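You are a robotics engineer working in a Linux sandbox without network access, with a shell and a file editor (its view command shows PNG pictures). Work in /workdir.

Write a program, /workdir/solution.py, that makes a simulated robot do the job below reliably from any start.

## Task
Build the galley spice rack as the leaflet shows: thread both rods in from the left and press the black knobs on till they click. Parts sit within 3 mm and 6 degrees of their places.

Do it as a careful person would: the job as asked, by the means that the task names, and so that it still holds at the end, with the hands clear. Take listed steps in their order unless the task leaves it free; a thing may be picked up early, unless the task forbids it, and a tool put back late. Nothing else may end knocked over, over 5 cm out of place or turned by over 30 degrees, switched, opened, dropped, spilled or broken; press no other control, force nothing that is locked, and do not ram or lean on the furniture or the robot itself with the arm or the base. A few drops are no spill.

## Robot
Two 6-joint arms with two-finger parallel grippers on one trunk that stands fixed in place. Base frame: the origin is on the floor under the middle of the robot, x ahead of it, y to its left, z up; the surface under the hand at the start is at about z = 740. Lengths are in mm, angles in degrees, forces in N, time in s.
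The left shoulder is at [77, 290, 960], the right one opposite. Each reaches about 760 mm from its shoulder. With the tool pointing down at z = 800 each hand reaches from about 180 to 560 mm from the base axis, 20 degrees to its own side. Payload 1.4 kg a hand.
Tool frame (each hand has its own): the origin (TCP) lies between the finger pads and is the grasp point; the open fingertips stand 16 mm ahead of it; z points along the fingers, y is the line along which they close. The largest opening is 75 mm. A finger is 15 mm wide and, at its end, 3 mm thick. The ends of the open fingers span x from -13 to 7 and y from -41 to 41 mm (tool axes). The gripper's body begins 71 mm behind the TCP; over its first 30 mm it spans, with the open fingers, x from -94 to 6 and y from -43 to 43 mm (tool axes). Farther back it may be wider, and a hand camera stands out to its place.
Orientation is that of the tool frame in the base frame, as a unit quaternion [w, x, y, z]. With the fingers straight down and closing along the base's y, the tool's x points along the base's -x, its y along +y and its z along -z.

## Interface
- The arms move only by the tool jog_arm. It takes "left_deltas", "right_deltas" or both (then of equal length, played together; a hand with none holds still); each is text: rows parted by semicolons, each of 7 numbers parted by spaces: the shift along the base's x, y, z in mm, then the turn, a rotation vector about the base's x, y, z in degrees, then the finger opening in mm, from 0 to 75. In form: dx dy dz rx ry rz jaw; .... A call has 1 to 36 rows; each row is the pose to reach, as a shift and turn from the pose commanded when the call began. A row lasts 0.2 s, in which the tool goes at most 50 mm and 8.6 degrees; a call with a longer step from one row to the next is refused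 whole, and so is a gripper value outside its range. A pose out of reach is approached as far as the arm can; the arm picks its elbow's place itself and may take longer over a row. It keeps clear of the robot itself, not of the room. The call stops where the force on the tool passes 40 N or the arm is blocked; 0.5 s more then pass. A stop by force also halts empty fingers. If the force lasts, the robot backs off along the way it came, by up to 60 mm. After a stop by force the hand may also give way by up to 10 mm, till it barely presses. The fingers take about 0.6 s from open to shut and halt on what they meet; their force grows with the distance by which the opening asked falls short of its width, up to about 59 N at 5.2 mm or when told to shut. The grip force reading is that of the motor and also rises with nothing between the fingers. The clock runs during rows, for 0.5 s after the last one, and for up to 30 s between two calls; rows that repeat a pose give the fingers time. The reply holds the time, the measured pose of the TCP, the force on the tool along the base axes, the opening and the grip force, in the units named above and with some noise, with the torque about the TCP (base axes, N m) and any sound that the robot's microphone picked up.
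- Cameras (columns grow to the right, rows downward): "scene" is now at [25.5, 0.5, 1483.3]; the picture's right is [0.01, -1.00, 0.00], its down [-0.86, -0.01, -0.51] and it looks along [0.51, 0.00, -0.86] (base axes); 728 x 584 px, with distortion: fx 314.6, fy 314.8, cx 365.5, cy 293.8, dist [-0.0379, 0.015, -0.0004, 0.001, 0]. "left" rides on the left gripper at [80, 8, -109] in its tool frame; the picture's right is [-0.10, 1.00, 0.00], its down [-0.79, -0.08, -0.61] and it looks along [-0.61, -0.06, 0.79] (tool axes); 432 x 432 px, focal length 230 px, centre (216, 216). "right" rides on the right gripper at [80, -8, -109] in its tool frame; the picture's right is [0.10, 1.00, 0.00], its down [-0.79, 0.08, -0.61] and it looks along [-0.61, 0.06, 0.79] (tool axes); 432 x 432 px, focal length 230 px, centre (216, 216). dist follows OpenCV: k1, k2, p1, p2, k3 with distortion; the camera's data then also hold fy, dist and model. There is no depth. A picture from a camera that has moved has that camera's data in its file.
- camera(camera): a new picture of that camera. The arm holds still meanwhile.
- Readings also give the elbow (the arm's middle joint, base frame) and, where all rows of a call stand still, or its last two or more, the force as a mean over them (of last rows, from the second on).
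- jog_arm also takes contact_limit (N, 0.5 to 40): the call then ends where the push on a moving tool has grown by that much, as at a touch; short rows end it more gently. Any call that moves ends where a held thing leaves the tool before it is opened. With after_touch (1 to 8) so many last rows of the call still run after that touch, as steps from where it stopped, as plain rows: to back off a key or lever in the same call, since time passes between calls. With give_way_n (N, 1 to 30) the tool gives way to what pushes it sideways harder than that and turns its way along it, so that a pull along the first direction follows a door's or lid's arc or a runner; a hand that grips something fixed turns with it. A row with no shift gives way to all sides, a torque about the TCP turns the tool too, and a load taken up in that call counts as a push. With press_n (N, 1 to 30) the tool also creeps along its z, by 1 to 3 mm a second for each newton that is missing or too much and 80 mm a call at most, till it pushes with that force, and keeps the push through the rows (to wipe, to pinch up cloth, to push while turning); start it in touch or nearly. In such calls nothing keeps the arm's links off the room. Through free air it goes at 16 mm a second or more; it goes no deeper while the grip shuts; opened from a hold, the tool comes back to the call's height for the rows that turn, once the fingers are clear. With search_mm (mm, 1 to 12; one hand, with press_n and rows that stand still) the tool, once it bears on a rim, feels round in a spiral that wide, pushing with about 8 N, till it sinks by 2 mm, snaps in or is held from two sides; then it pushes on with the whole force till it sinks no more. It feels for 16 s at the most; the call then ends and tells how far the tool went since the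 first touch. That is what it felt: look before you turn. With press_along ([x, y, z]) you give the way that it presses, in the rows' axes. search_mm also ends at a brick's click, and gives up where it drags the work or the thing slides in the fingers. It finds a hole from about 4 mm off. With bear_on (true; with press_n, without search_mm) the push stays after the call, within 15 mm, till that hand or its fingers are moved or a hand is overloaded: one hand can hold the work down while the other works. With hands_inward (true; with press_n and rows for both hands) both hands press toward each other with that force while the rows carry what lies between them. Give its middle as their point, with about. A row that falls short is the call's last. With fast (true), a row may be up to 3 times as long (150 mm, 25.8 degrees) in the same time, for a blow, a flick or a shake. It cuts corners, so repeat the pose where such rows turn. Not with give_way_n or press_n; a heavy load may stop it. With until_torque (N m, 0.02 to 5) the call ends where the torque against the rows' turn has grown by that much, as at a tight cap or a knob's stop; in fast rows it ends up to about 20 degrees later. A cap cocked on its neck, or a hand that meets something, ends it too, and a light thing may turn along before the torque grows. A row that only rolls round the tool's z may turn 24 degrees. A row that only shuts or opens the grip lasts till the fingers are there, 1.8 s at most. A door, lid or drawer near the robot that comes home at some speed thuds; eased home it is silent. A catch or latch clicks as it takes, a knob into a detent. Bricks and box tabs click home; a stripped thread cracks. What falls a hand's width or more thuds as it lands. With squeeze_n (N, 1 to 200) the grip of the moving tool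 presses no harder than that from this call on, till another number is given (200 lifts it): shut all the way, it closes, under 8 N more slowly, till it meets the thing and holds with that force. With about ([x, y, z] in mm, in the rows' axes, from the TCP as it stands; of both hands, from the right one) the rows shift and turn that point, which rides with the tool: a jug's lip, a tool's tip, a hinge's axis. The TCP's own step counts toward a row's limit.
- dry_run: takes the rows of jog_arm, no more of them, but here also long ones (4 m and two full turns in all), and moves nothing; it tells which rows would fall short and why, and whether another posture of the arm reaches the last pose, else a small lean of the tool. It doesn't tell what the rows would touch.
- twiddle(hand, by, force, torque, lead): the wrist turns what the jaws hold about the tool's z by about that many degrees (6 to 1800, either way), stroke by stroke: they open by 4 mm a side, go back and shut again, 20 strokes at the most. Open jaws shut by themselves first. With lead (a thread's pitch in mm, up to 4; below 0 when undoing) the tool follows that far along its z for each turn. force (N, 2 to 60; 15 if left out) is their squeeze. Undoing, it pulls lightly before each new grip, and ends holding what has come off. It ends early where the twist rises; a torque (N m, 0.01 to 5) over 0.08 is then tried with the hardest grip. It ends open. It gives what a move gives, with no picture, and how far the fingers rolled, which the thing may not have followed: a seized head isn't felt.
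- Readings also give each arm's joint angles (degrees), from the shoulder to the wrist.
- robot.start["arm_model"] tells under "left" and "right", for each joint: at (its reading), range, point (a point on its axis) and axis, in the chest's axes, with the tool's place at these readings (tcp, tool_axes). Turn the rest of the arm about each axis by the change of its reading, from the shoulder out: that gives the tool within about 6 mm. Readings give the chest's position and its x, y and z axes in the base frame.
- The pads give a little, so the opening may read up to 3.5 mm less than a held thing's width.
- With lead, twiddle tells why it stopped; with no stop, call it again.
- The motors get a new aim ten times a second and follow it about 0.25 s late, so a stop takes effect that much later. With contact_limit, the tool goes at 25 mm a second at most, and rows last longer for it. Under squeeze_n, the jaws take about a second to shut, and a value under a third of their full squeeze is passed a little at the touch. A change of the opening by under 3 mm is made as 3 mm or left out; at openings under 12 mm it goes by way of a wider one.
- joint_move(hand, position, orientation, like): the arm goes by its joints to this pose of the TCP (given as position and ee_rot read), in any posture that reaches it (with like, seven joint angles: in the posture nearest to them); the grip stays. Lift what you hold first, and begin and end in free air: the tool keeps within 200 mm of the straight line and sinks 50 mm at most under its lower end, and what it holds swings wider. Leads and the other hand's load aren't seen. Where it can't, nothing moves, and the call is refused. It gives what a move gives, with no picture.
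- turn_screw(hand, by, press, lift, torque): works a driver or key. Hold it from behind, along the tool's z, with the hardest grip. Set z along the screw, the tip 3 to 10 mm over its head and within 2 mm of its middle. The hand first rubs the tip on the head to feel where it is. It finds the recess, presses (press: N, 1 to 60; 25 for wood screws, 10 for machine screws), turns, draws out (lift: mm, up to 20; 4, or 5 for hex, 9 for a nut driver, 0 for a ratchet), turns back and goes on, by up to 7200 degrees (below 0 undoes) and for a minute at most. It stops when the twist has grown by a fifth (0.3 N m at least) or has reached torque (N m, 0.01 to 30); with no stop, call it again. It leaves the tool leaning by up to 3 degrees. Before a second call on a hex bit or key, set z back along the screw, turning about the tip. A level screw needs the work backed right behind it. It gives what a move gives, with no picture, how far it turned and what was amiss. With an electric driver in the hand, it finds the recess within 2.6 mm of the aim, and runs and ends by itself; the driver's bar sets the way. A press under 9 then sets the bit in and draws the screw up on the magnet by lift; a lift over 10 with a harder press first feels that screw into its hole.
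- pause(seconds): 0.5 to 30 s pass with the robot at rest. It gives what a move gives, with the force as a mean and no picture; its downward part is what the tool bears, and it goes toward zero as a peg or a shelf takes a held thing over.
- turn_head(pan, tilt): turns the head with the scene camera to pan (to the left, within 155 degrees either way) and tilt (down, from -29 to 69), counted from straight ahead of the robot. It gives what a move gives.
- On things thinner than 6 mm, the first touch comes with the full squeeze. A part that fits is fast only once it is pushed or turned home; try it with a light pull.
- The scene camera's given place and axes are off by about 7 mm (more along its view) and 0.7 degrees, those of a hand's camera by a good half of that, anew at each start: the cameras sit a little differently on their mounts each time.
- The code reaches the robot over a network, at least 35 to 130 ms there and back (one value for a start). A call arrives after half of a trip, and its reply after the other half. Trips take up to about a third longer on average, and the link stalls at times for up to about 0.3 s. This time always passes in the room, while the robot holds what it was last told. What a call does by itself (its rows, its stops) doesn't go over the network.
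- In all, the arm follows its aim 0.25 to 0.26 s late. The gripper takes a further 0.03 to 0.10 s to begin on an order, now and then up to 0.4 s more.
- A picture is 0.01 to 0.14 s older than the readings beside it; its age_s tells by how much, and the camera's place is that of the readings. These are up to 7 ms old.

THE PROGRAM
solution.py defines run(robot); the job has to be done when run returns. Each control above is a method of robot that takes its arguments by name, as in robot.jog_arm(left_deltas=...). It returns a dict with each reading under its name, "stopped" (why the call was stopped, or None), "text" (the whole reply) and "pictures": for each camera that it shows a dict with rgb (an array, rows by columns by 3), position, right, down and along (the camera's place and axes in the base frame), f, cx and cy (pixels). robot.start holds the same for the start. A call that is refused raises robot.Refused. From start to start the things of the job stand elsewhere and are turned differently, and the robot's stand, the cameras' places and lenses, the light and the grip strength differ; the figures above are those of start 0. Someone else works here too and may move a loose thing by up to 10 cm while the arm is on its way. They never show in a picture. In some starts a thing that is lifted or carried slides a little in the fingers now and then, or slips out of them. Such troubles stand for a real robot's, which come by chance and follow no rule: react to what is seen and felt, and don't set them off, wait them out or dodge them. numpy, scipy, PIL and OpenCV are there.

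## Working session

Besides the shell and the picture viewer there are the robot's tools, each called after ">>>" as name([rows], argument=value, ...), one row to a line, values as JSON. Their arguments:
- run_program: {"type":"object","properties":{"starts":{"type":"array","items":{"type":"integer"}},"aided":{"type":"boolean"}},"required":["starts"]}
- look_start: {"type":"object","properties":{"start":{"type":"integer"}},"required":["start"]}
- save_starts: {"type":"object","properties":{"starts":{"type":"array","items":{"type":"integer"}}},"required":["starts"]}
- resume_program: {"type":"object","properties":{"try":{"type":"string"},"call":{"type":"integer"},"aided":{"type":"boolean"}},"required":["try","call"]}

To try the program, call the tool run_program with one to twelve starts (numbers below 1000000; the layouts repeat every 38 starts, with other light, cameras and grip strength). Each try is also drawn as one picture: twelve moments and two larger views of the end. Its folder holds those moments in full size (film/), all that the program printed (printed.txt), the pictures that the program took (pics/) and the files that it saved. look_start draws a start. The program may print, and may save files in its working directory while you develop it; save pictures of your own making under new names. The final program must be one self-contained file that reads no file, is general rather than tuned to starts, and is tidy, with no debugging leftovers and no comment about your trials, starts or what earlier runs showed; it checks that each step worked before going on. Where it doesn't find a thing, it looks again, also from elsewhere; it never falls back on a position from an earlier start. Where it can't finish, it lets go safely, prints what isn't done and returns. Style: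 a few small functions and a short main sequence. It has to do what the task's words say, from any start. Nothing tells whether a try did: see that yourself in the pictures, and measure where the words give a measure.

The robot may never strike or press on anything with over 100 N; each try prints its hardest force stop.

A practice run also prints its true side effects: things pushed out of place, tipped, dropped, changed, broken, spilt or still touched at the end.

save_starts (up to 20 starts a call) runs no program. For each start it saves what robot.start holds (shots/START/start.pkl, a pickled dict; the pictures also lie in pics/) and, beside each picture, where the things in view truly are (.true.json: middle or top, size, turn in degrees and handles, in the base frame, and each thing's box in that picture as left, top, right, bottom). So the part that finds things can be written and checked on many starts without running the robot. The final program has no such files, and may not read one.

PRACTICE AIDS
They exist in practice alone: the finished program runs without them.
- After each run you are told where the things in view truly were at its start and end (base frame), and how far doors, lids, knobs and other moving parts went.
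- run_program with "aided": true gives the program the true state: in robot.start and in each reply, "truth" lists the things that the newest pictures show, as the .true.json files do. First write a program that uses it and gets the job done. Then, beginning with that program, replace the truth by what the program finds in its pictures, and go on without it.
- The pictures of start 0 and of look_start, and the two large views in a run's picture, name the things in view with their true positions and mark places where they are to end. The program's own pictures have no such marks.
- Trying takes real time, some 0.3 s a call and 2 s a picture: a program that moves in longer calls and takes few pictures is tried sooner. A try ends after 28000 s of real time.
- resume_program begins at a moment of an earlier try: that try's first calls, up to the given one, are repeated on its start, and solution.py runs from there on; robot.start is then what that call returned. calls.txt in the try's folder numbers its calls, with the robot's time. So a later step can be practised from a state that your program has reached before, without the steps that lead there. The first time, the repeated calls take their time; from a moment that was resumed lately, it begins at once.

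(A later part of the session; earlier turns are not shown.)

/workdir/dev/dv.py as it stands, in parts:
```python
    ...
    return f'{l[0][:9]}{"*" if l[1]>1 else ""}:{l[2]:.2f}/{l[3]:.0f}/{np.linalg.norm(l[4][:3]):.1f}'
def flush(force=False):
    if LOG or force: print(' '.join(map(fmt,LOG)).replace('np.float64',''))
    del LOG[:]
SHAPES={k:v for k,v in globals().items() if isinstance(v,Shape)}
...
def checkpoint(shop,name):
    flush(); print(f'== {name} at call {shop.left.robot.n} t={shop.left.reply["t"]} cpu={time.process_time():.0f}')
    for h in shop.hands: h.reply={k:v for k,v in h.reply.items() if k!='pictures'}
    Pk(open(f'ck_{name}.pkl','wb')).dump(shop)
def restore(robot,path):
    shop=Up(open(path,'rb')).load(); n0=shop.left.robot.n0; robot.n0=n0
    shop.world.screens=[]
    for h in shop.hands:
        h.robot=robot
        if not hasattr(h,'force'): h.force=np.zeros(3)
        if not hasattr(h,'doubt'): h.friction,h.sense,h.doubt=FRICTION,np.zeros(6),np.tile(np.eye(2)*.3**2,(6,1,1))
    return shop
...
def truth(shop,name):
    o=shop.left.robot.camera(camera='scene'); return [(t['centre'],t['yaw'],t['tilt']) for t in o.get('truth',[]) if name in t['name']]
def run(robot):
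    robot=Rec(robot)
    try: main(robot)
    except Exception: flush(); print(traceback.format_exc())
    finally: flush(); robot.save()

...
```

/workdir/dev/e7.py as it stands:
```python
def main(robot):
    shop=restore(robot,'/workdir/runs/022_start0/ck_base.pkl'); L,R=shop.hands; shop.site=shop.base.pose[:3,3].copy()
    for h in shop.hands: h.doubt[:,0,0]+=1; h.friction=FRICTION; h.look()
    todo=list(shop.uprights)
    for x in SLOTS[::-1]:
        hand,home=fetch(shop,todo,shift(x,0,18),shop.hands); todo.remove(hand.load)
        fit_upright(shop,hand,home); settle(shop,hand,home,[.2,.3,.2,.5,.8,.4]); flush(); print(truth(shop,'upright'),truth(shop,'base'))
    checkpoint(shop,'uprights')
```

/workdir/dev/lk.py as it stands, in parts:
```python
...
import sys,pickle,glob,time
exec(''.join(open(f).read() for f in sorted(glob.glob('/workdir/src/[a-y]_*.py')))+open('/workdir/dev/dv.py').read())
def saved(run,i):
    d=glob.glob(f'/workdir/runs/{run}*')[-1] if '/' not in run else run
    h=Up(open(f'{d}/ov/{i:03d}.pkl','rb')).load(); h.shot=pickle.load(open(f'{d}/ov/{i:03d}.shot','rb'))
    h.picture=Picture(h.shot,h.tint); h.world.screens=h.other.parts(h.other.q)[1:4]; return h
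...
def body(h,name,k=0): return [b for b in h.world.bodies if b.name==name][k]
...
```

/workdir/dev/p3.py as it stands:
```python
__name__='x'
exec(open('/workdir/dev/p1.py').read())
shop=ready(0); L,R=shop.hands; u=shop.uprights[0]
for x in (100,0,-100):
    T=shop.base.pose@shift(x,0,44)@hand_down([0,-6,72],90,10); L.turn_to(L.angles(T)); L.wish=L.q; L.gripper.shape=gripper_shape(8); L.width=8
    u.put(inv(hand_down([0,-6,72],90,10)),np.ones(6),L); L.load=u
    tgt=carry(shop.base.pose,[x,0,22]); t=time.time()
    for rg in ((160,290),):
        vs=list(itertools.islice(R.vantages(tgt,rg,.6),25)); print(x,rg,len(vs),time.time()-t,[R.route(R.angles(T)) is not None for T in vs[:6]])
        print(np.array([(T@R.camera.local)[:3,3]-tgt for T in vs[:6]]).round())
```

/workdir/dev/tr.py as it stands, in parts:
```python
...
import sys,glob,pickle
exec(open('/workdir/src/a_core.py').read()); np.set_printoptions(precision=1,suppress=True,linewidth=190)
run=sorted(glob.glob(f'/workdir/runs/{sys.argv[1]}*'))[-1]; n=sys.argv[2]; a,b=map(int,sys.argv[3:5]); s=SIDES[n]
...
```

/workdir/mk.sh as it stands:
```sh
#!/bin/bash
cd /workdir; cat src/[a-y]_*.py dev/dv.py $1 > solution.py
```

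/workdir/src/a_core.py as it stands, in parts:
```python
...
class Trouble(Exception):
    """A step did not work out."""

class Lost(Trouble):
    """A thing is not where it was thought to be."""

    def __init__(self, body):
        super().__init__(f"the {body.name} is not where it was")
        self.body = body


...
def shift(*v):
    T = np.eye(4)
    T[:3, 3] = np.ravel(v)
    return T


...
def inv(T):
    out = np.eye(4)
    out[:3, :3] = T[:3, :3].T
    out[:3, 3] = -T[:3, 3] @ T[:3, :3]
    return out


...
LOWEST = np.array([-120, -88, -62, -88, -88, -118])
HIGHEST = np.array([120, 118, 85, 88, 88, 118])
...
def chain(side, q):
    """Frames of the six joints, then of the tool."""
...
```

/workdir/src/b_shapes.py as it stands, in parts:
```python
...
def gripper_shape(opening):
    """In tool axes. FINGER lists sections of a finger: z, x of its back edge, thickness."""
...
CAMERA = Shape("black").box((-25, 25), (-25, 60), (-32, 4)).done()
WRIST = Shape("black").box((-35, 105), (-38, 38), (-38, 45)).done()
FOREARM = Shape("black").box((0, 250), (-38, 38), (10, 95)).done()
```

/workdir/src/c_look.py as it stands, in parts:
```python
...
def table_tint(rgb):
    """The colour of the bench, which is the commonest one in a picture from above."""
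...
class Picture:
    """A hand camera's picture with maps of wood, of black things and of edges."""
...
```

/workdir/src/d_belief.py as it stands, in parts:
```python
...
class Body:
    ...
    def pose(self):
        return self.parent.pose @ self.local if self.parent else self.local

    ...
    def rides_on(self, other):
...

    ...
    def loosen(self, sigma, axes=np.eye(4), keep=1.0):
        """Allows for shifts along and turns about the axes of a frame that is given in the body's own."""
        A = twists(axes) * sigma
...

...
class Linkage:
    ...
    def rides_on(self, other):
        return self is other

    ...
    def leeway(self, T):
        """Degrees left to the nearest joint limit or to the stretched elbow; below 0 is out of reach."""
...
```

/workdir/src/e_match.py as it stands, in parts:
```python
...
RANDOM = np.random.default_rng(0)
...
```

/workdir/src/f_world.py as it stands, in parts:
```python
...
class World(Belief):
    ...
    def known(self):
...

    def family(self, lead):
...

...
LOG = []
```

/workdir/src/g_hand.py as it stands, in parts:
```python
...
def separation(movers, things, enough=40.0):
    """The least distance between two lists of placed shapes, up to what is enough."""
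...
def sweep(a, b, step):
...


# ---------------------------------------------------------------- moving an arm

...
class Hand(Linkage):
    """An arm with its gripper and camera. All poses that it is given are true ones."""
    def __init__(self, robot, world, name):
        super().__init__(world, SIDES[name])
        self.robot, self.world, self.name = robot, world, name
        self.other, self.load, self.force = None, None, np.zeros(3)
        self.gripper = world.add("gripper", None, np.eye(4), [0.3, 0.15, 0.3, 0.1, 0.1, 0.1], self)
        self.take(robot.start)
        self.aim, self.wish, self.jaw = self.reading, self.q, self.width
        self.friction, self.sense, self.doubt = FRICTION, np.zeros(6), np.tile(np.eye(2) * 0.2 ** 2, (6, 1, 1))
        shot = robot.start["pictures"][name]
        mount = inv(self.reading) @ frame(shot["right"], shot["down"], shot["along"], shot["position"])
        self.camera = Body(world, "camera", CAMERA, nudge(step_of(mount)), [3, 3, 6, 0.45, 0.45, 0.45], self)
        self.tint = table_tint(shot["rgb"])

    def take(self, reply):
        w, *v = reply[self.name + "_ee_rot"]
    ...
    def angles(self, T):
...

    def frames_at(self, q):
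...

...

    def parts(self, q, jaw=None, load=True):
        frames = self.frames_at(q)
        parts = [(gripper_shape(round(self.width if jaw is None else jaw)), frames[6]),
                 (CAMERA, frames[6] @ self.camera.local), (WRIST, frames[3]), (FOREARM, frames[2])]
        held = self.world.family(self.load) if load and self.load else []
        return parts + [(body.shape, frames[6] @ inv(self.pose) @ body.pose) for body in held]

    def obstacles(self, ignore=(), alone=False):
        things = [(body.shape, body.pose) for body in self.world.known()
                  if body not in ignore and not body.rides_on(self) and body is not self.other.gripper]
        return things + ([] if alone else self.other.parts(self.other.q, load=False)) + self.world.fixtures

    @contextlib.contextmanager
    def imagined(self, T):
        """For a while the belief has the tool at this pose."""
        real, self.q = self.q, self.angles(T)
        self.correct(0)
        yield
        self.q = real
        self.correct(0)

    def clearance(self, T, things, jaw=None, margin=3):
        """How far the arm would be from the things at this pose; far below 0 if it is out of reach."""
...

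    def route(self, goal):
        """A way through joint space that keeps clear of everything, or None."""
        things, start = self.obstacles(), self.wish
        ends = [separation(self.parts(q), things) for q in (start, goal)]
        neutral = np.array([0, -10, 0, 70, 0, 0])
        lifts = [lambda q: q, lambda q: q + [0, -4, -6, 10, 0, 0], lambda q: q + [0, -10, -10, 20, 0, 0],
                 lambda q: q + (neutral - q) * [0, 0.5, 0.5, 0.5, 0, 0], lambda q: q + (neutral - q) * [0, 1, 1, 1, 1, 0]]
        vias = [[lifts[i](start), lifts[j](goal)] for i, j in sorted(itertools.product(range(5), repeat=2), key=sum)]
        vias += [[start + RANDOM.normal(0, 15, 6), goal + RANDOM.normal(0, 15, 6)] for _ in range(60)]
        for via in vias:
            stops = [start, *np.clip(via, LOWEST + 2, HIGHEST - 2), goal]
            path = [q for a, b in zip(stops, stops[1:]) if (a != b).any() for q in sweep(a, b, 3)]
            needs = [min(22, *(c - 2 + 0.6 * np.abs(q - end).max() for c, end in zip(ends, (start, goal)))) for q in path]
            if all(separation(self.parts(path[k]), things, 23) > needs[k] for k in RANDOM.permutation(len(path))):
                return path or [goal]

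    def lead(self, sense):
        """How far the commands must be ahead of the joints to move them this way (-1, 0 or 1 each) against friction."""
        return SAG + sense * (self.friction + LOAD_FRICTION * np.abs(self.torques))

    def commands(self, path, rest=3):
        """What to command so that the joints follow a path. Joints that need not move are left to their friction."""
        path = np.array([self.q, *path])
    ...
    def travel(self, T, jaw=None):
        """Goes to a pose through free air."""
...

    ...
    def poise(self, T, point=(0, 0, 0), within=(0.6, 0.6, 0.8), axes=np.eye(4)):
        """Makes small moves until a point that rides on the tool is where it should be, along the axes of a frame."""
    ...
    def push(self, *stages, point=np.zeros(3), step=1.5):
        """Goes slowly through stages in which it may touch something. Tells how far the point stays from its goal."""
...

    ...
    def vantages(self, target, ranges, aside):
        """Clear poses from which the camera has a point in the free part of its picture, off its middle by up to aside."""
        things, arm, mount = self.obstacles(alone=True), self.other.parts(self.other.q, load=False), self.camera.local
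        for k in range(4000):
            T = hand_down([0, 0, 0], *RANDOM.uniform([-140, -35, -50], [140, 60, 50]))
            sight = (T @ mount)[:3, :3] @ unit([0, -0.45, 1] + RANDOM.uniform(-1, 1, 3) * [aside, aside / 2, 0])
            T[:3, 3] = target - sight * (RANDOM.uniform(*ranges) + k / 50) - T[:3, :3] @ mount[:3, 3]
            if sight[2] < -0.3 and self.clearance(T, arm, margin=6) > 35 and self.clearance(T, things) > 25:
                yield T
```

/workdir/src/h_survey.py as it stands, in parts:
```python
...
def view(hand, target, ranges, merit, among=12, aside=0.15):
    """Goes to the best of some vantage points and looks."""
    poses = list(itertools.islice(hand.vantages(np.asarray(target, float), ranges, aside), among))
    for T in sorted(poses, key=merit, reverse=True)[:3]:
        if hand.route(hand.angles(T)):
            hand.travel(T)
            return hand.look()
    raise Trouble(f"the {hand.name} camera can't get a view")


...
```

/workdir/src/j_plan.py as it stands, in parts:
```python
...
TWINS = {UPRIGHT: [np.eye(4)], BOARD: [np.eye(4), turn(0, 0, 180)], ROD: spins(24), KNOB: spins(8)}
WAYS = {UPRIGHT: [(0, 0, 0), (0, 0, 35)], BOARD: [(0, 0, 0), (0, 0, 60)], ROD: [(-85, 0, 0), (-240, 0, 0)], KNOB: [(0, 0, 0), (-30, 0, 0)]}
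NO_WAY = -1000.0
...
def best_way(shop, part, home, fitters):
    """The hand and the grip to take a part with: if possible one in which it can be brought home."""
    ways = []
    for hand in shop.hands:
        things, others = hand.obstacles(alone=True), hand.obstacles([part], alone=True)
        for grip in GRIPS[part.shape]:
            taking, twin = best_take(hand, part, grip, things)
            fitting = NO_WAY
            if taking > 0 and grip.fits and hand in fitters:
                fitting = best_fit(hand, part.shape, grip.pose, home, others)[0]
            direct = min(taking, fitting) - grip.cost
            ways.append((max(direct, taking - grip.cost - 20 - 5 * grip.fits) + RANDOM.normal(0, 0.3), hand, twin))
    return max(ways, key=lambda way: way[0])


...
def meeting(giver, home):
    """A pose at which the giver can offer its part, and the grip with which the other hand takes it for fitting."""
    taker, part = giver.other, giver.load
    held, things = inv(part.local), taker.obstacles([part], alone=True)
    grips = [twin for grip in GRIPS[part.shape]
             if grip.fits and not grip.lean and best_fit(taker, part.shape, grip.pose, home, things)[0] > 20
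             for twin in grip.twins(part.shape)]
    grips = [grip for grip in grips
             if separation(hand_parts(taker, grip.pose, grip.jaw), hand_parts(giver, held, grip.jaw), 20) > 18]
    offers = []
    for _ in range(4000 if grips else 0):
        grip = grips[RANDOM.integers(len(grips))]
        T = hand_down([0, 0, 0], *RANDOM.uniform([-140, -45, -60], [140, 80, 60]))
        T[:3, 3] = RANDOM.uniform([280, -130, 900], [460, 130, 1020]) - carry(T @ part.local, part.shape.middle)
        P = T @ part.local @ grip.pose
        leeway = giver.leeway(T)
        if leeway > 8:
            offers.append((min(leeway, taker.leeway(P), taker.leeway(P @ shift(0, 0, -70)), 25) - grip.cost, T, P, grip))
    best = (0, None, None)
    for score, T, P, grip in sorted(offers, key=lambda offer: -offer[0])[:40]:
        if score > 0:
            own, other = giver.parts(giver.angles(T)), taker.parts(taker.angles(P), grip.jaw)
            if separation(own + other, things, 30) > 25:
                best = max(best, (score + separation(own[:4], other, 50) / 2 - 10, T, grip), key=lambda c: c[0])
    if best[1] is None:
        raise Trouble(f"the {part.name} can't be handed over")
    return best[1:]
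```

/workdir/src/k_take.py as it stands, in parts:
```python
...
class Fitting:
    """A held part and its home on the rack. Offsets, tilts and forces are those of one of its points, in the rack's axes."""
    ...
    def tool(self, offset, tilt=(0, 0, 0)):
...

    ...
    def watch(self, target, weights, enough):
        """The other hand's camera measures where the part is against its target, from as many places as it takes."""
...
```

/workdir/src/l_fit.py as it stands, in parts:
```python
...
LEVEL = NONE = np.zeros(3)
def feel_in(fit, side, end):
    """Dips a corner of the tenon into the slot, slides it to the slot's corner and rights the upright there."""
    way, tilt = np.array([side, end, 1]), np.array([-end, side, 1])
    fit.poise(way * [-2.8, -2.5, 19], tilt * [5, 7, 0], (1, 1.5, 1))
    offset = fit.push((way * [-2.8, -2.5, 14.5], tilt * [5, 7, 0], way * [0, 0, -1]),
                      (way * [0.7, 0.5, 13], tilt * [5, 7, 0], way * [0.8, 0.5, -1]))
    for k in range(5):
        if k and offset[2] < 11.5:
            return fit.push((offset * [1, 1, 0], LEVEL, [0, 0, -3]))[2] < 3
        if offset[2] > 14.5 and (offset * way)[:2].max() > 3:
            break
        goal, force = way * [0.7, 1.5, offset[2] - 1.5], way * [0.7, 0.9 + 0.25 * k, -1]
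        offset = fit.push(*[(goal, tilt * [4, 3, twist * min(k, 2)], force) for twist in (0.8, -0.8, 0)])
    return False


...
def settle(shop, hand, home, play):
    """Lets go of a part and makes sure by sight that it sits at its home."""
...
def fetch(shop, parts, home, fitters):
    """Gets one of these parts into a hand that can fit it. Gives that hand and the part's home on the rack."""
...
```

```bash
cd /workdir; export OMP_NUM_THREADS=1
python3 - <<'EOF'
p='/workdir/src/g_hand.py'; s=open(p).read()
a=s.index('    def parts('); b=s.index('    @contextlib')
s=s[:a]+'''    def links(self, frames, jaw=None):
        return [(gripper_shape(round(self.width if jaw is None else jaw)), frames[6]),
                (CAMERA, frames[6] @ self.camera.local), (WRIST, frames[3]), (FOREARM, frames[2])]

    def parts(self, q, jaw=None, load=True):
        frames = self.frames_at(q)
        held = self.world.family(self.load) if load and self.load else []
        return self.links(frames, jaw) + [(body.shape, frames[6] @ inv(self.pose) @ body.pose) for body in held]

    def apart(self, q, enough, other_q=None):
        """How far the two arms are from each other: truly, and by their motors, which the robot's own guard goes by."""
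        other, other_q = self.other, self.other.q if other_q is None else other_q
        by_motors = separation(self.links(chain(self.side, q)), other.links(chain(other.side, other_q)), enough)
        return separation(self.parts(q, load=False), other.parts(other_q, load=False), by_motors)

    def obstacles(self, ignore=()):
        return self.world.fixtures + [(body.shape, body.pose) for body in self.world.known()
                                      if body not in ignore and not body.rides_on(self) and body.name != "gripper"]

'''+s[b:]
a=s.index('    def route('); b=s.index('    def lead(')
s=s[:a]+'''    def route(self, goal):
        """A way through joint space that keeps clear of everything, or None."""
        things, start = self.obstacles() + self.other.parts(self.other.q, load=False), self.wish

        def room(q):
            return np.array([separation(self.parts(q), things, 23), self.apart(q, 46)])
        ends = [(q, room(q)) for q in (start, goal)]

        def clear(q):
            return (room(q) > np.min([(22, 45)] + [near - 2 + 0.6 * np.abs(q - end).max() for end, near in ends], 0)).all()
        neutral = np.array([0, -10, 0, 70, 0, 0])
        lifts = [lambda q: q, lambda q: q + [0, -4, -6, 10, 0, 0], lambda q: q + [0, -10, -10, 20, 0, 0],
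                 lambda q: q + (neutral - q) * [0, 0.5, 0.5, 0.5, 0, 0], lambda q: q + (neutral - q) * [0, 1, 1, 1, 1, 0]]
        vias = [[lifts[i](start), lifts[j](goal)] for i, j in sorted(itertools.product(range(5), repeat=2), key=sum)]
        vias += [[start + RANDOM.normal(0, 15, 6), goal + RANDOM.normal(0, 15, 6)] for _ in range(60)]
        for via in vias:
            stops = [start, *np.clip(via, LOWEST + 2, HIGHEST - 2), goal]
            path = [q for a, b in zip(stops, stops[1:]) if (a != b).any() for q in sweep(a, b, 3)]
            if all(clear(path[k]) for k in RANDOM.permutation(len(path))):
                return path or [goal]

'''+s[b:]
s=s.replace("things, arm, mount = self.obstacles(alone=True), self.other.parts(self.other.q, load=False), self.camera.local","things, mount = self.obstacles(), self.camera.local")
s=s.replace("if sight[2] < -0.3 and self.clearance(T, arm, margin=6) > 35 and self.clearance(T, things) > 25:","if sight[2] < -0.3 and self.leeway(T) > 6 and self.apart(self.angles(T), 66) > 65 and self.clearance(T, things) > 25:")
open(p,'w').write(s)
for p in ('/workdir/src/j_plan.py','/workdir/src/l_fit.py'):
    s=open(p).read().replace(", alone=True","").replace("alone=True","")
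    s=s.replace("separation(own[:4], other, 50) / 2 - 10","giver.apart(giver.angles(T), 60, taker.angles(P)) / 2 - 15")
    open(p,'w').write(s)
EOF
python3 dev/p3.py | grep -v '^ \[\|^\[\['; ./mk.sh dev/e7.py
```

```text
100 (160, 290) 17 3.7398531436920166 [True, True, True, True, True, True]
0 (160, 290) 22 3.3955631256103516 [True, True, True, True, True, True]
-100 (160, 290) 15 2.9149844646453857 [True, True, True, True, True, True]
```

>>> resume_program(try="022_start0", call=101, aided=true)

```text
start 0: the program ran to its end; ended at 451 s after 67 calls; force stops 0; side effects: sr upright2 is still touched; picture: runs/035_start0/film.png
truly, at the start (base frame, mm): spice rack base middle [385.0, 5.0, 749.0], turned 62.0 degrees; rack upright middle [469.0, 289.0, 797.0], turned -104.0 degrees; rack upright middle [457.0, 239.0, 797.0], turned -104.0 degrees; rack upright middle [444.0, 188.0, 797.0], turned -104.0 degrees; rack back board middle [598.0, 96.0, 788.0], turned -89.0 degrees; guard rail rod middle [559.0, -191.0, 761.0], turned -72.0 degrees; guard rail rod middle [605.0, -177.0, 761.0], turned -72.0 degrees; rail end knob middle [353.0, -186.0, 750.0], turned 58.0 degrees; rail end knob middle [393.0, -256.0, 750.0], turned 80.0 degrees; upright holder middle [450.0, 241.0, 751.0], turned -104.0 degrees; rail rest middle [581.0, -182.0, 751.0], turned -72.0 degrees; back board holder middle [598.0, 96.0, 752.0], turned -89.0 degrees; power outlet middle [515.0, 380.0, 760.0], turned -90.0 degrees; battery gauge middle [430.0, 440.0, 759.0], turned -90.0 degrees; charging outlet middle [515.0, 450.0, 760.0], turned -90.0 degrees; dimmer knob middle [590.0, 380.0, 750.0], turned -90.0 degrees
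truly, at the end (base frame, mm): spice rack base middle [276.0, 1.0, 749.0], turned -90.0 degrees; rack upright middle [469.0, 289.0, 797.0], turned -104.0 degrees; rack upright middle [281.0, -5.0, 820.0], turned -90.0 degrees; rack upright middle [277.0, -99.0, 792.0], turned -89.0 degrees; rack back board middle [598.0, 96.0, 788.0], turned -89.0 degrees; guard rail rod middle [559.0, -191.0, 761.0], turned -72.0 degrees; guard rail rod middle [605.0, -177.0, 761.0], turned -72.0 degrees; rail end knob middle [353.0, -186.0, 750.0], turned 58.0 degrees; rail end knob middle [393.0, -256.0, 750.0], turned 80.0 degrees; rail rest middle [581.0, -182.0, 751.0], turned -72.0 degrees; upright holder middle [450.0, 240.0, 751.0], turned -104.0 degrees; back board holder middle [598.0, 96.0, 752.0], turned -89.0 degrees
7 [ 1.2 -0.4  1.1]] [push [ 0.11 -1.27  0.99]] [doubt 7.73]
  look 121 r upright:0.86/102/3.6 base:0.88/106/2.3
[doubt 0.75]
  look 123 r base:0.86/101/2.2 upright:0.82/93/0.6
[doubt 0.56] [poise 8 [-0.9  0.  -1.8]] [push [-0.69  0.5  -2.27]] [at [ 1.2  0.2 15.3] [4.9 6.5 0.4]] [push [0.93 0.66 2.95]] [at [ 1.4 -2.4 10.8] [4.  3.3 0.2]] [push [-0.53 -0.03 -1.35]] [at [ 1.3 -1.9  1.4] [-0.1 -0.  -0.1]] [poise 0 [-1.5 -1.8  1.1]]
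  look 139 r base*:0.78/201/1.4 upright:0.80/112/0.5
[seated [ 0.27  0.5   0.27 -0.14 -0.32  0.39]]
[([470.0, 289.0, 797.0], -104.0, 0), ([457.0, 239.0, 797.0], -104.0, 0), ([277.0, -99.0, 792.0], -89.0, 0), ([450.0, 240.0, 751.0], -104.0, 0)] [([275.0, 1.0, 749.0], -90.0, 0)]
[take upright left 34.41 [   0.     -6.     72.   -122.05  122.05   10.68]]
  look 144 l upright h:0.76/116/0.9 upright:0.68/101/0.1 rod:0.40/33/0.5 rod:0.31/32/0.3
  look 146 l upright:0.70/140/0.7 upright h:0.76/133/0.4 rod:0.42/34/0.3
[poise 4 [0.7 0.9 0.4]] [push [ 1.9  -0.88  4.71]] [doubt 7.52]
  look 156 r upright:0.84/162/1.3 base:0.82/122/0.6 upright:0.90/98/2.0
[doubt 0.72]
  look 158 r base:0.75/145/1.0 upright:0.88/112/0.3 upright:0.82/104/0.2 back boar:0.73/99/1.5
[doubt 0.49] [poise 4 [-0.   1.3  0.5]] [push [ 1.13  0.16 -1.54]] [at [-0.5 -0.6 14.5] [-5.3 -6.9 -0.2]] [push [-0.04 -0.59 -1.58]] [at [-1.3  1.5 14.6] [-4.  -3.4 -0.1]] [push [-0.45 -0.77 -1.3 ]] [at [-1.5  2.  14.4] [-3.7 -3.   0.1]] [push [-1.65 -1.73 -1.61]] [at [-2.4  3.2 14.5] [-4.  -2.7  0. ]] [push [ 0.75 -1.78  1.76]] [at [-4.2  2.4 26.2] [-0.3  0.1  0.1]] [doubt 7.99]
Traceback (most recent call last):
  File "solution.py", line 1685, in run
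    try: main(robot)
         ~~~~^^^^^^^
  File "solution.py", line 1698, in main
    fit_upright(shop,hand,home); settle(shop,hand,home,[.2,.3,.2,.5,.8,.4]); flush(); print(truth(shop,'upright'),truth(shop,'base'))
    ~~~~~~~~~~~^^^^^^^^^^^^^^^^
  File "solution.py", line 1576, in fit_upright
    fit.watch(shop.base, [1, 1, 0.3, 0, 0, 0.3], 0.6)
    ~~~~~~~~~^^^^^^^^^^^^^^^^^^^^^^^^^^^^^^^^^^^^^^^^
  File "solution.py", line 1538, in watch
    seen = view(eye, carry(self.part.pose, self.point), (160, 290),
  File "solution.py", line 1164, in view
    hand.travel(T)
    ~~~~~~~~~~~^^^
  File "solution.py", line 1030, in travel
    raise Trouble(f"the {self.name} arm finds no clear way")
<run_path>.Trouble: the right arm finds no clear way
```

```bash
cd /workdir; export OMP_NUM_THREADS=1; python3 - <<'EOF'
p='/workdir/src/g_hand.py'; s=open(p).read()
s=s.replace('''        vias += [[start + RANDOM.normal(0, 15, 6), goal + RANDOM.normal(0, 15, 6)] for _ in range(60)]
''','')
s=s.replace('''                return path or [goal]
''','''                return path or [goal]
        return grown_path(start, goal, clear)
''')
s=s.replace('''# ---------------------------------------------------------------- moving an arm''','''def grown_path(start, goal, clear):
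    """Grows trees of clear joint angles from both ends until they meet."""
    def grow(tree, target):
        path = min(tree, key=lambda path: np.linalg.norm((path[-1] - target) * [1, 1, 1, 0.7, 0.6, 0.3]))
        for q in itertools.takewhile(clear, sweep(path[-1], target, 3)):
            tree.append(path := path + [q])
        return path
    trees = [[start]], [[goal]]
    for k in range(160):
        target = np.clip((start, goal)[k % 2] + RANDOM.normal([0, -15, -5, 10, 0, 0], 30), LOWEST + 2, HIGHEST - 2)
        first = grow(trees[k % 2], target)
        second = grow(trees[1 - k % 2], first[-1])
        if np.allclose(first[-1], second[-1]):
            return (first + second[::-1])[::1 - 2 * (k % 2)][1:]


# ---------------------------------------------------------------- moving an arm''')
s=s.replace('''            raise Trouble(f"the {self.name} arm finds no clear way")
        self.run(path[::-2][::-1], 0.6''','''            raise NoWay(f"the {self.name} arm finds no clear way")
        self.run(path[::-2][::-1], 0.6''')
open(p,'w').write(s)
p='/workdir/src/a_core.py'; s=open(p).read()
s=s.replace('''class Lost(Trouble):''','''class NoWay(Trouble):
    """An arm can't get to a pose."""


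class Lost(Trouble):''')
open(p,'w').write(s)
p='/workdir/src/h_survey.py'; s=open(p).read()
s=s.replace('''        if hand.route(hand.angles(T)):
            hand.travel(T)
''','''        with contextlib.suppress(NoWay):
            hand.travel(T)
''').replace("raise Trouble(f\"the {hand.name} camera can't","raise NoWay(f\"the {hand.name} camera can't")
open(p,'w').write(s)
p='/workdir/src/l_fit.py'; s=open(p).read()
s=s.replace("offset[2] - 1.5], way * [0.7, 0.9 + 0.25 * k, -1]","offset[2] - 2.5], way * [0.7, 0.9 + 0.25 * k, -1 - 0.3 * k]")
open(p,'w').write(s)
p='/workdir/dev/dv.py'; s=open(p).read()
s=s.replace("def flush(force=False):\n","def flush(force=False):\n    LOG[:]=[l for l in LOG if LOUD[0]>1 or not (l[0]=='say' and l[1]=='push' or l[0]=='poise' and l[1]<8)]\n")
open(p,'w').write(s)
EOF
./mk.sh dev/e7.py
```

```text
(no output)
```

>>> resume_program(try="022_start0", call=101, aided=true)

```text
start 0: the program ran to its end; ended at 515 s after 87 calls; force stops 0; side effects: none; picture: runs/036_start0/film.png
truly, at the start (base frame, mm): spice rack base middle [385.0, 5.0, 749.0], turned 62.0 degrees; rack upright middle [469.0, 289.0, 797.0], turned -104.0 degrees; rack upright middle [457.0, 239.0, 797.0], turned -104.0 degrees; rack upright middle [444.0, 188.0, 797.0], turned -104.0 degrees; rack back board middle [598.0, 96.0, 788.0], turned -89.0 degrees; guard rail rod middle [559.0, -191.0, 761.0], turned -72.0 degrees; guard rail rod middle [605.0, -177.0, 761.0], turned -72.0 degrees; rail end knob middle [353.0, -186.0, 750.0], turned 58.0 degrees; rail end knob middle [393.0, -256.0, 750.0], turned 80.0 degrees; upright holder middle [450.0, 241.0, 751.0], turned -104.0 degrees; rail rest middle [581.0, -182.0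, 751.0], turned -72.0 degrees; back board holder middle [598.0, 96.0, 752.0], turned -89.0 degrees; power outlet middle [515.0, 380.0, 760.0], turned -90.0 degrees; battery gauge middle [430.0, 440.0, 759.0], turned -90.0 degrees; charging outlet middle [515.0, 450.0, 760.0], turned -90.0 degrees; dimmer knob middle [590.0, 380.0, 750.0], turned -90.0 degrees
truly, at the end (base frame, mm): spice rack base middle [277.0, 3.0, 749.0], turned -90.0 degrees; rack upright middle [279.0, 103.0, 792.0], turned -90.0 degrees; rack upright middle [278.0, 3.0, 792.0], turned -91.0 degrees; rack upright middle [277.0, -97.0, 792.0], turned -90.0 degrees; rack back board middle [598.0, 96.0, 788.0], turned -89.0 degrees; guard rail rod middle [559.0, -191.0, 761.0], turned -72.0 degrees; guard rail rod middle [605.0, -177.0, 761.0], turned -72.0 degrees; rail end knob middle [353.0, -186.0, 750.0], turned 58.0 degrees; rail end knob middle [393.0, -256.0, 750.0], turned 80.0 degrees; upright holder middle [449.0, 241.0, 751.0], turned -105.0 degrees; rail rest middle [581.0, -182.0, 751.0], turned -72.0 degrees; back board holder middle [598.0, 96.0, 752.0], turned -89.0 degrees; power outlet middle [515.0, 380.0, 760.0], turned -90.0 degrees; battery gauge middle [430.0, 440.0, 759.0], turned -90.0 degrees; charging outlet middle [515.0, 450.0, 760.0], turned -90.0 degrees; dimmer knob middle [590.0, 380.0, 750.0], turned -90.0 degrees
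77/98/0.1 rod:0.44/36/0.4
  look 108 l upright:0.80/175/0.9 upright:0.83/150/0.3 upright h:0.78/120/0.2 rod:0.41/38/0.4 rod:0.49/35/0.3
[doubt 7.42]
  look 116 r upright:0.88/91/3.8
[doubt 0.78]
  look 118 r 
[doubt 0.6]
  look 120 r base:0.69/118/0.8 upright:0.77/116/0.3
[doubt 0.45] [at [ 0.4  0.9 12.9] [5.  7.1 0.1]] [at [ 1.6 -3.3  9. ] [ 4.   3.4 -0.1]] [at [ 2.7 -3.9  1.2] [-0.   0.1  0.4]]
  look 132 r base*:0.73/237/1.2 upright:0.87/119/0.9 base:0.64/110/0.7
[seated [ 0.35  0.53  0.45 -0.19 -0.48  0.58]]
[([469.0, 289.0, 797.0], -105.0, 0), ([456.0, 239.0, 797.0], -105.0, 0), ([275.0, -100.0, 792.0], -89.0, 0), ([449.0, 241.0, 751.0], -105.0, 0)] [([274.0, 0.0, 749.0], -90.0, 0)]
[take upright left 34.66 [   0.     -6.     72.   -122.05  122.05   10.68]]
  look 137 l upright h:0.76/116/0.8 upright:0.68/106/0.3 rod:0.50/34/0.4 rod:0.39/30/0.2
  look 139 l upright:0.75/152/0.6 upright h:0.78/134/0.5
[doubt 7.5]
  look 148 r base:0.61/151/2.3 upright:0.86/150/1.9 upright:0.85/113/0.2
[doubt 0.64]
  look 150 r base:0.82/146/2.0 upright:0.86/128/0.4 upright:0.84/116/0.5 rod rest:0.76/112/1.0 rod:0.59/103/0.2 rod:0.60/99/0.3
[doubt 0.44] [at [-1.2 -1.8 12.8] [-5.2 -6.9  0.2]] [at [-0.7  2.2 11.6] [-3.8 -3.6  0. ]] [at [-1.9  3.3  9.6] [-4.  -3.2  0.4]] [at [-1.5  2.5  0.1] [-0.1 -0.3 -0.1]]
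  look 160 r base*:0.78/429/1.8 base:0.82/171/0.8 upright:0.85/140/0.8 upright:0.82/117/0.3 rod rest:0.75/111/0.9 rod:0.60/100/0.3 rod:0.59/102/0.3
[seated [-0.34  0.6  -0.09 -0.27  0.16  0.12]]
[([469.0, 289.0, 797.0], -105.0, 0), ([276.0, 1.0, 792.0], -90.0, 0), ([276.0, -99.0, 792.0], -89.0, 0), ([449.0, 241.0, 751.0], -105.0, 0)] [([275.0, 1.0, 749.0], -90.0, 0)]
[take upright left 34.32 [   0.     -6.     72.   -122.05  122.05   10.68]]
  look 165 l upright h:0.79/128/1.0 rod:0.28/28/0.1
  look 167 l upright h:0.78/147/0.6
[doubt 7.29]
  look 174 r base:0.63/188/0.7 upright:0.83/108/0.2 upright:0.86/94/1.1
[doubt 0.68]
  look 176 r base:0.79/111/0.6 upright:0.88/101/0.6
[doubt 0.45] [at [-0.6 -2.7 14.3] [-5.4 -7.1 -0.1]] [at [-1.6  1.8 14. ] [-4.2 -3.2 -0.3]] [at [-2.8  5.1 10.7] [-3.7 -3.   0.3]] [at [-2.1  4.3 -0.2] [-0.3 -0.2 -0.4]]
  look 186 r base*:0.75/363/1.5 upright:0.83/121/0.3 upright:0.75/96/0.8
[seated [-0.42  0.68  0.17  0.02  0.33  0.26]]
[([279.0, 103.0, 792.0], -90.0, 0), ([278.0, 3.0, 792.0], -91.0, 0), ([277.0, -97.0, 792.0], -90.0, 0), ([449.0, 241.0, 751.0], -105.0, 0)] [([277.0, 3.0, 749.0], -90.0, 0)]
== uprights at call 188 t=514.2 cpu=37
```

```bash
cd /workdir
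sed -i 's/BOARD: \[(0, 0, 0), (0, 0, 60)\]/BOARD: [(0, 0, 0), (0, 0, 95)]/' src/j_plan.py
cat > dev/e8.py <<'EOF'
def main(robot):
    shop=restore(robot,'/workdir/runs/036_start0/ck_uprights.pkl'); L,R=shop.hands
    hand,home=fetch(shop,[shop.board],shift(0,28,18),shop.hands)
    fit=Fitting(hand,shop.base,home,[0,0,20]); hand.travel(fit.tool([0,0,100]))
    for n in range(2):
        fit.watch(shop.base,[.5,1,.2,0,1,3],.8)
        fit.poise([0,0,89],within=(1,.8,1.5)); print(truth(shop,'rack back'),truth(shop,'base'))
        for z in (70,48,35,20,0):
            o=fit.push(([0,0,z],LEVEL,[0,0,-1]),step=2.5)
            if o[2]>z+5: break
        flush(); print(truth(shop,'rack back'),truth(shop,'base'))
        if n==0: fit.push((o*[1,1,0]+[0,0,100],LEVEL,NONE),step=3); shop.base.loosen([2,2,0,0,0,1])
    if o[2]<5:
        settle(shop,hand,home,[.4,.3,.2,.5,.2,.2]); checkpoint(shop,'board')
EOF
./mk.sh dev/e8.py
```

```text
(no output)
```

>>> resume_program(try="036_start0", call=188, aided=true)

```text
start 0: the program ran to its end; ended at 544 s after 9 calls; force stops 0; side effects: sr back is still touched; picture: runs/037_start0/film.png
truly, at the start (base frame, mm): spice rack base middle [385.0, 5.0, 749.0], turned 62.0 degrees; rack upright middle [469.0, 289.0, 797.0], turned -104.0 degrees; rack upright middle [457.0, 239.0, 797.0], turned -104.0 degrees; rack upright middle [444.0, 188.0, 797.0], turned -104.0 degrees; rack back board middle [598.0, 96.0, 788.0], turned -89.0 degrees; guard rail rod middle [559.0, -191.0, 761.0], turned -72.0 degrees; guard rail rod middle [605.0, -177.0, 761.0], turned -72.0 degrees; rail end knob middle [353.0, -186.0, 750.0], turned 58.0 degrees; rail end knob middle [393.0, -256.0, 750.0], turned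 80.0 degrees; upright holder middle [450.0, 241.0, 751.0], turned -104.0 degrees; rail rest middle [581.0, -182.0, 751.0], turned -72.0 degrees; back board holder middle [598.0, 96.0, 752.0], turned -89.0 degrees; power outlet middle [515.0, 380.0, 760.0], turned -90.0 degrees; battery gauge middle [430.0, 440.0, 759.0], turned -90.0 degrees; charging outlet middle [515.0, 450.0, 760.0], turned -90.0 degrees; dimmer knob middle [590.0, 380.0, 750.0], turned -90.0 degrees
truly, at the end (base frame, mm): spice rack base middle [277.0, 3.0, 749.0], turned -90.0 degrees; rack upright middle [279.0, 103.0, 792.0], turned -90.0 degrees; rack upright middle [278.0, 3.0, 792.0], turned -91.0 degrees; rack upright middle [277.0, -97.0, 792.0], turned -90.0 degrees; rack back board middle [308.0, 3.0, 906.0], turned -90.0 degrees; guard rail rod middle [559.0, -191.0, 761.0], turned -72.0 degrees; guard rail rod middle [605.0, -177.0, 761.0], turned -72.0 degrees; rail end knob middle [353.0, -186.0, 750.0], turned 58.0 degrees; rail end knob middle [393.0, -256.0, 750.0], turned 80.0 degrees; upright holder middle [449.0, 241.0, 751.0], turned -105.0 degrees; back board holder middle [612.0, 98.0, 752.0], turned -82.0 degrees; rail rest middle [581.0, -182.0, 751.0], turned -72.0 degrees
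[take back board left 22.17 [-40.   0.  74.   0. 135.   0.]]
  look 191 l back boar:0.73/150/1.0
  look 193 l back boar:0.67/143/1.1 board hol:0.68/97/1.3
[doubt 8.01]
Traceback (most recent call last):
  File "solution.py", line 1706, in run
    try: main(robot)
         ~~~~^^^^^^^
  File "solution.py", line 1718, in main
    fit.watch(shop.base,[.5,1,.2,0,1,3],.8)
    ~~~~~~~~~^^^^^^^^^^^^^^^^^^^^^^^^^^^^^^
  File "solution.py", line 1558, in watch
    seen = view(eye, carry(self.part.pose, self.point), (160, 290),
  File "solution.py", line 1182, in view
    for T in sorted(poses, key=merit, reverse=True)[:3]:
             ~~~~~~^^^^^^^^^^^^^^^^^^^^^^^^^^^^^^^^
  File "solution.py", line 1559, in <lambda>
    lambda T: -self.doubt(self.left_after(eye, T, target, spread), weights), 25, 0.6)
                          ~~~~~~~~~~~~~~~^^^^^^^^^^^^^^^^^^^^^^^^
  File "solution.py", line 1542, in left_after
    seen = View(eye.picture, eye.camera.pose, body.pose, *world.scene([body]))
  File "solution.py", line 639, in __init__
    parts = [Edges(picture, camera, shape, pose, placed + others) for shape, pose, _ in placed
             ~~~~~^^^^^^^^^^^^^^^^^^^^^^^^^^^^^^^^^^^^^^^^^^^^^^^
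  File "solution.py", line 447, in __init__
    uv = picture.project(camera, points)
         ^^^^^^^^^^^^^^^
AttributeError: 'NoneType' object has no attribute 'project'
```

```bash
cd /workdir; python3 - <<'EOF'
p='/workdir/dev/dv.py'; s=open(p).read()
s=s.replace("        h.robot=robot\n","        h.robot=robot; h.picture=Picture({'f':230,'cx':216,'cy':216,'rgb':np.ones((432,432,3))},1)\n")
open(p,'w').write(s)
p='/workdir/src/g_hand.py'; s=open(p).read()
s=s.replace('''        self.tint = table_tint(shot["rgb"])
''','''        self.tint = table_tint(shot["rgb"])
        self.picture = Picture(shot, self.tint)
''')
open(p,'w').write(s)
EOF
./mk.sh dev/e8.py
```

```text
(no output)
```

>>> resume_program(try="036_start0", call=188, aided=true)

```text
start 0: the program ran to its end; ended at 603 s after 41 calls; force stops 0; side effects: sr back is still touched; picture: runs/038_start0/film.png
truly, at the start (base frame, mm): spice rack base middle [385.0, 5.0, 749.0], turned 62.0 degrees; rack upright middle [469.0, 289.0, 797.0], turned -104.0 degrees; rack upright middle [457.0, 239.0, 797.0], turned -104.0 degrees; rack upright middle [444.0, 188.0, 797.0], turned -104.0 degrees; rack back board middle [598.0, 96.0, 788.0], turned -89.0 degrees; guard rail rod middle [559.0, -191.0, 761.0], turned -72.0 degrees; guard rail rod middle [605.0, -177.0, 761.0], turned -72.0 degrees; rail end knob middle [353.0, -186.0, 750.0], turned 58.0 degrees; rail end knob middle [393.0, -256.0, 750.0], turned 80.0 degrees; upright holder middle [450.0, 241.0, 751.0], turned -104.0 degrees; rail rest middle [581.0, -182.0, 751.0], turned -72.0 degrees; back board holder middle [598.0, 96.0, 752.0], turned -89.0 degrees; power outlet middle [515.0, 380.0, 760.0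], turned -90.0 degrees; battery gauge middle [430.0, 440.0, 759.0], turned -90.0 degrees; charging outlet middle [515.0, 450.0, 760.0], turned -90.0 degrees; dimmer knob middle [590.0, 380.0, 750.0], turned -90.0 degrees
truly, at the end (base frame, mm): spice rack base middle [284.0, -9.0, 749.0], turned -91.0 degrees; rack upright middle [287.0, 90.0, 793.0], turned -91.0 degrees; rack upright middle [285.0, -10.0, 793.0], turned -91.0 degrees; rack upright middle [283.0, -109.0, 793.0], turned -91.0 degrees; rack back board middle [308.0, -11.0, 841.0], turned -91.0 degrees; guard rail rod middle [559.0, -191.0, 761.0], turned -72.0 degrees; guard rail rod middle [605.0, -177.0, 761.0], turned -72.0 degrees; rail end knob middle [353.0, -186.0, 750.0], turned 58.0 degrees; rail end knob middle [393.0, -256.0, 750.0], turned 80.0 degrees; rail rest middle [581.0, -182.0, 751.0], turned -72.0 degrees; upright holder middle [449.0, 241.0, 751.0], turned -105.0 degrees; back board holder middle [606.0, 97.0, 752.0], turned -82.0 degrees; power outlet middle [515.0, 380.0, 760.0], turned -90.0 degrees; battery gauge middle [430.0, 440.0, 759.0], turned -90.0 degrees
[take back board left 22.17 [-40.   0.  74.   0. 135.   0.]]
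  look 191 l back boar:0.74/151/1.1
  look 193 l back boar:0.67/141/1.0 board hol:0.63/96/1.3
[doubt 7.55]
  look 200 r [nudged 0 999 board holder 0.36 0.91 [-3.58  6.86  0.92  0.11  0.02  7.24]] back boar:0.95/175/3.1 base:0.71/126/1.8 board hol:0.90/112/0.9 upright:0.85/96/0.7
[([305.0, 3.0, 888.0], -91.0, 0)] [([277.0, 3.0, 749.0], -90.0, 0)]
[doubt 0.77] [at [-2.5 -4.3 66.3] [-0.7  0.5  0.2]] [at [-1.8 -3.6 46. ] [-0.9  0.4 -0. ]] [at [ 0.5 -1.6 39.3] [-0.  -0.1 -0.1]] [at [ 8.2  1.7 39.4] [ 0.4 -2.7 -0.4]]
[([306.0, -4.0, 841.0], -91.0, 1)] [([279.0, -4.0, 749.0], -91.0, 0)]
[at [ 8.4  0.3 99.5] [-0.  -0.5 -0.3]] [doubt 7.5]
  look 214 r base*:0.77/357/6.7 base:0.76/118/1.7 upright:0.77/111/0.7 back boar:0.76/108/3.5
[([308.0, -5.0, 890.0], -91.0, 0)] [([279.0, -4.0, 749.0], -91.0, 0)]
[doubt 0.79] [at [-2.7 -4.4 66.2] [-0.9  0.8  0.2]] [at [-2.5 -4.8 46. ] [-0.9  0.5  0.1]] [at [-1.1 -3.8 38.8] [-0.7  0.2  0. ]] [at [ 7.7  1.4 39.4] [ 0.3 -2.4 -0.5]]
[([308.0, -11.0, 841.0], -91.0, 0)] [([284.0, -9.0, 749.0], -91.0, 0)]
```

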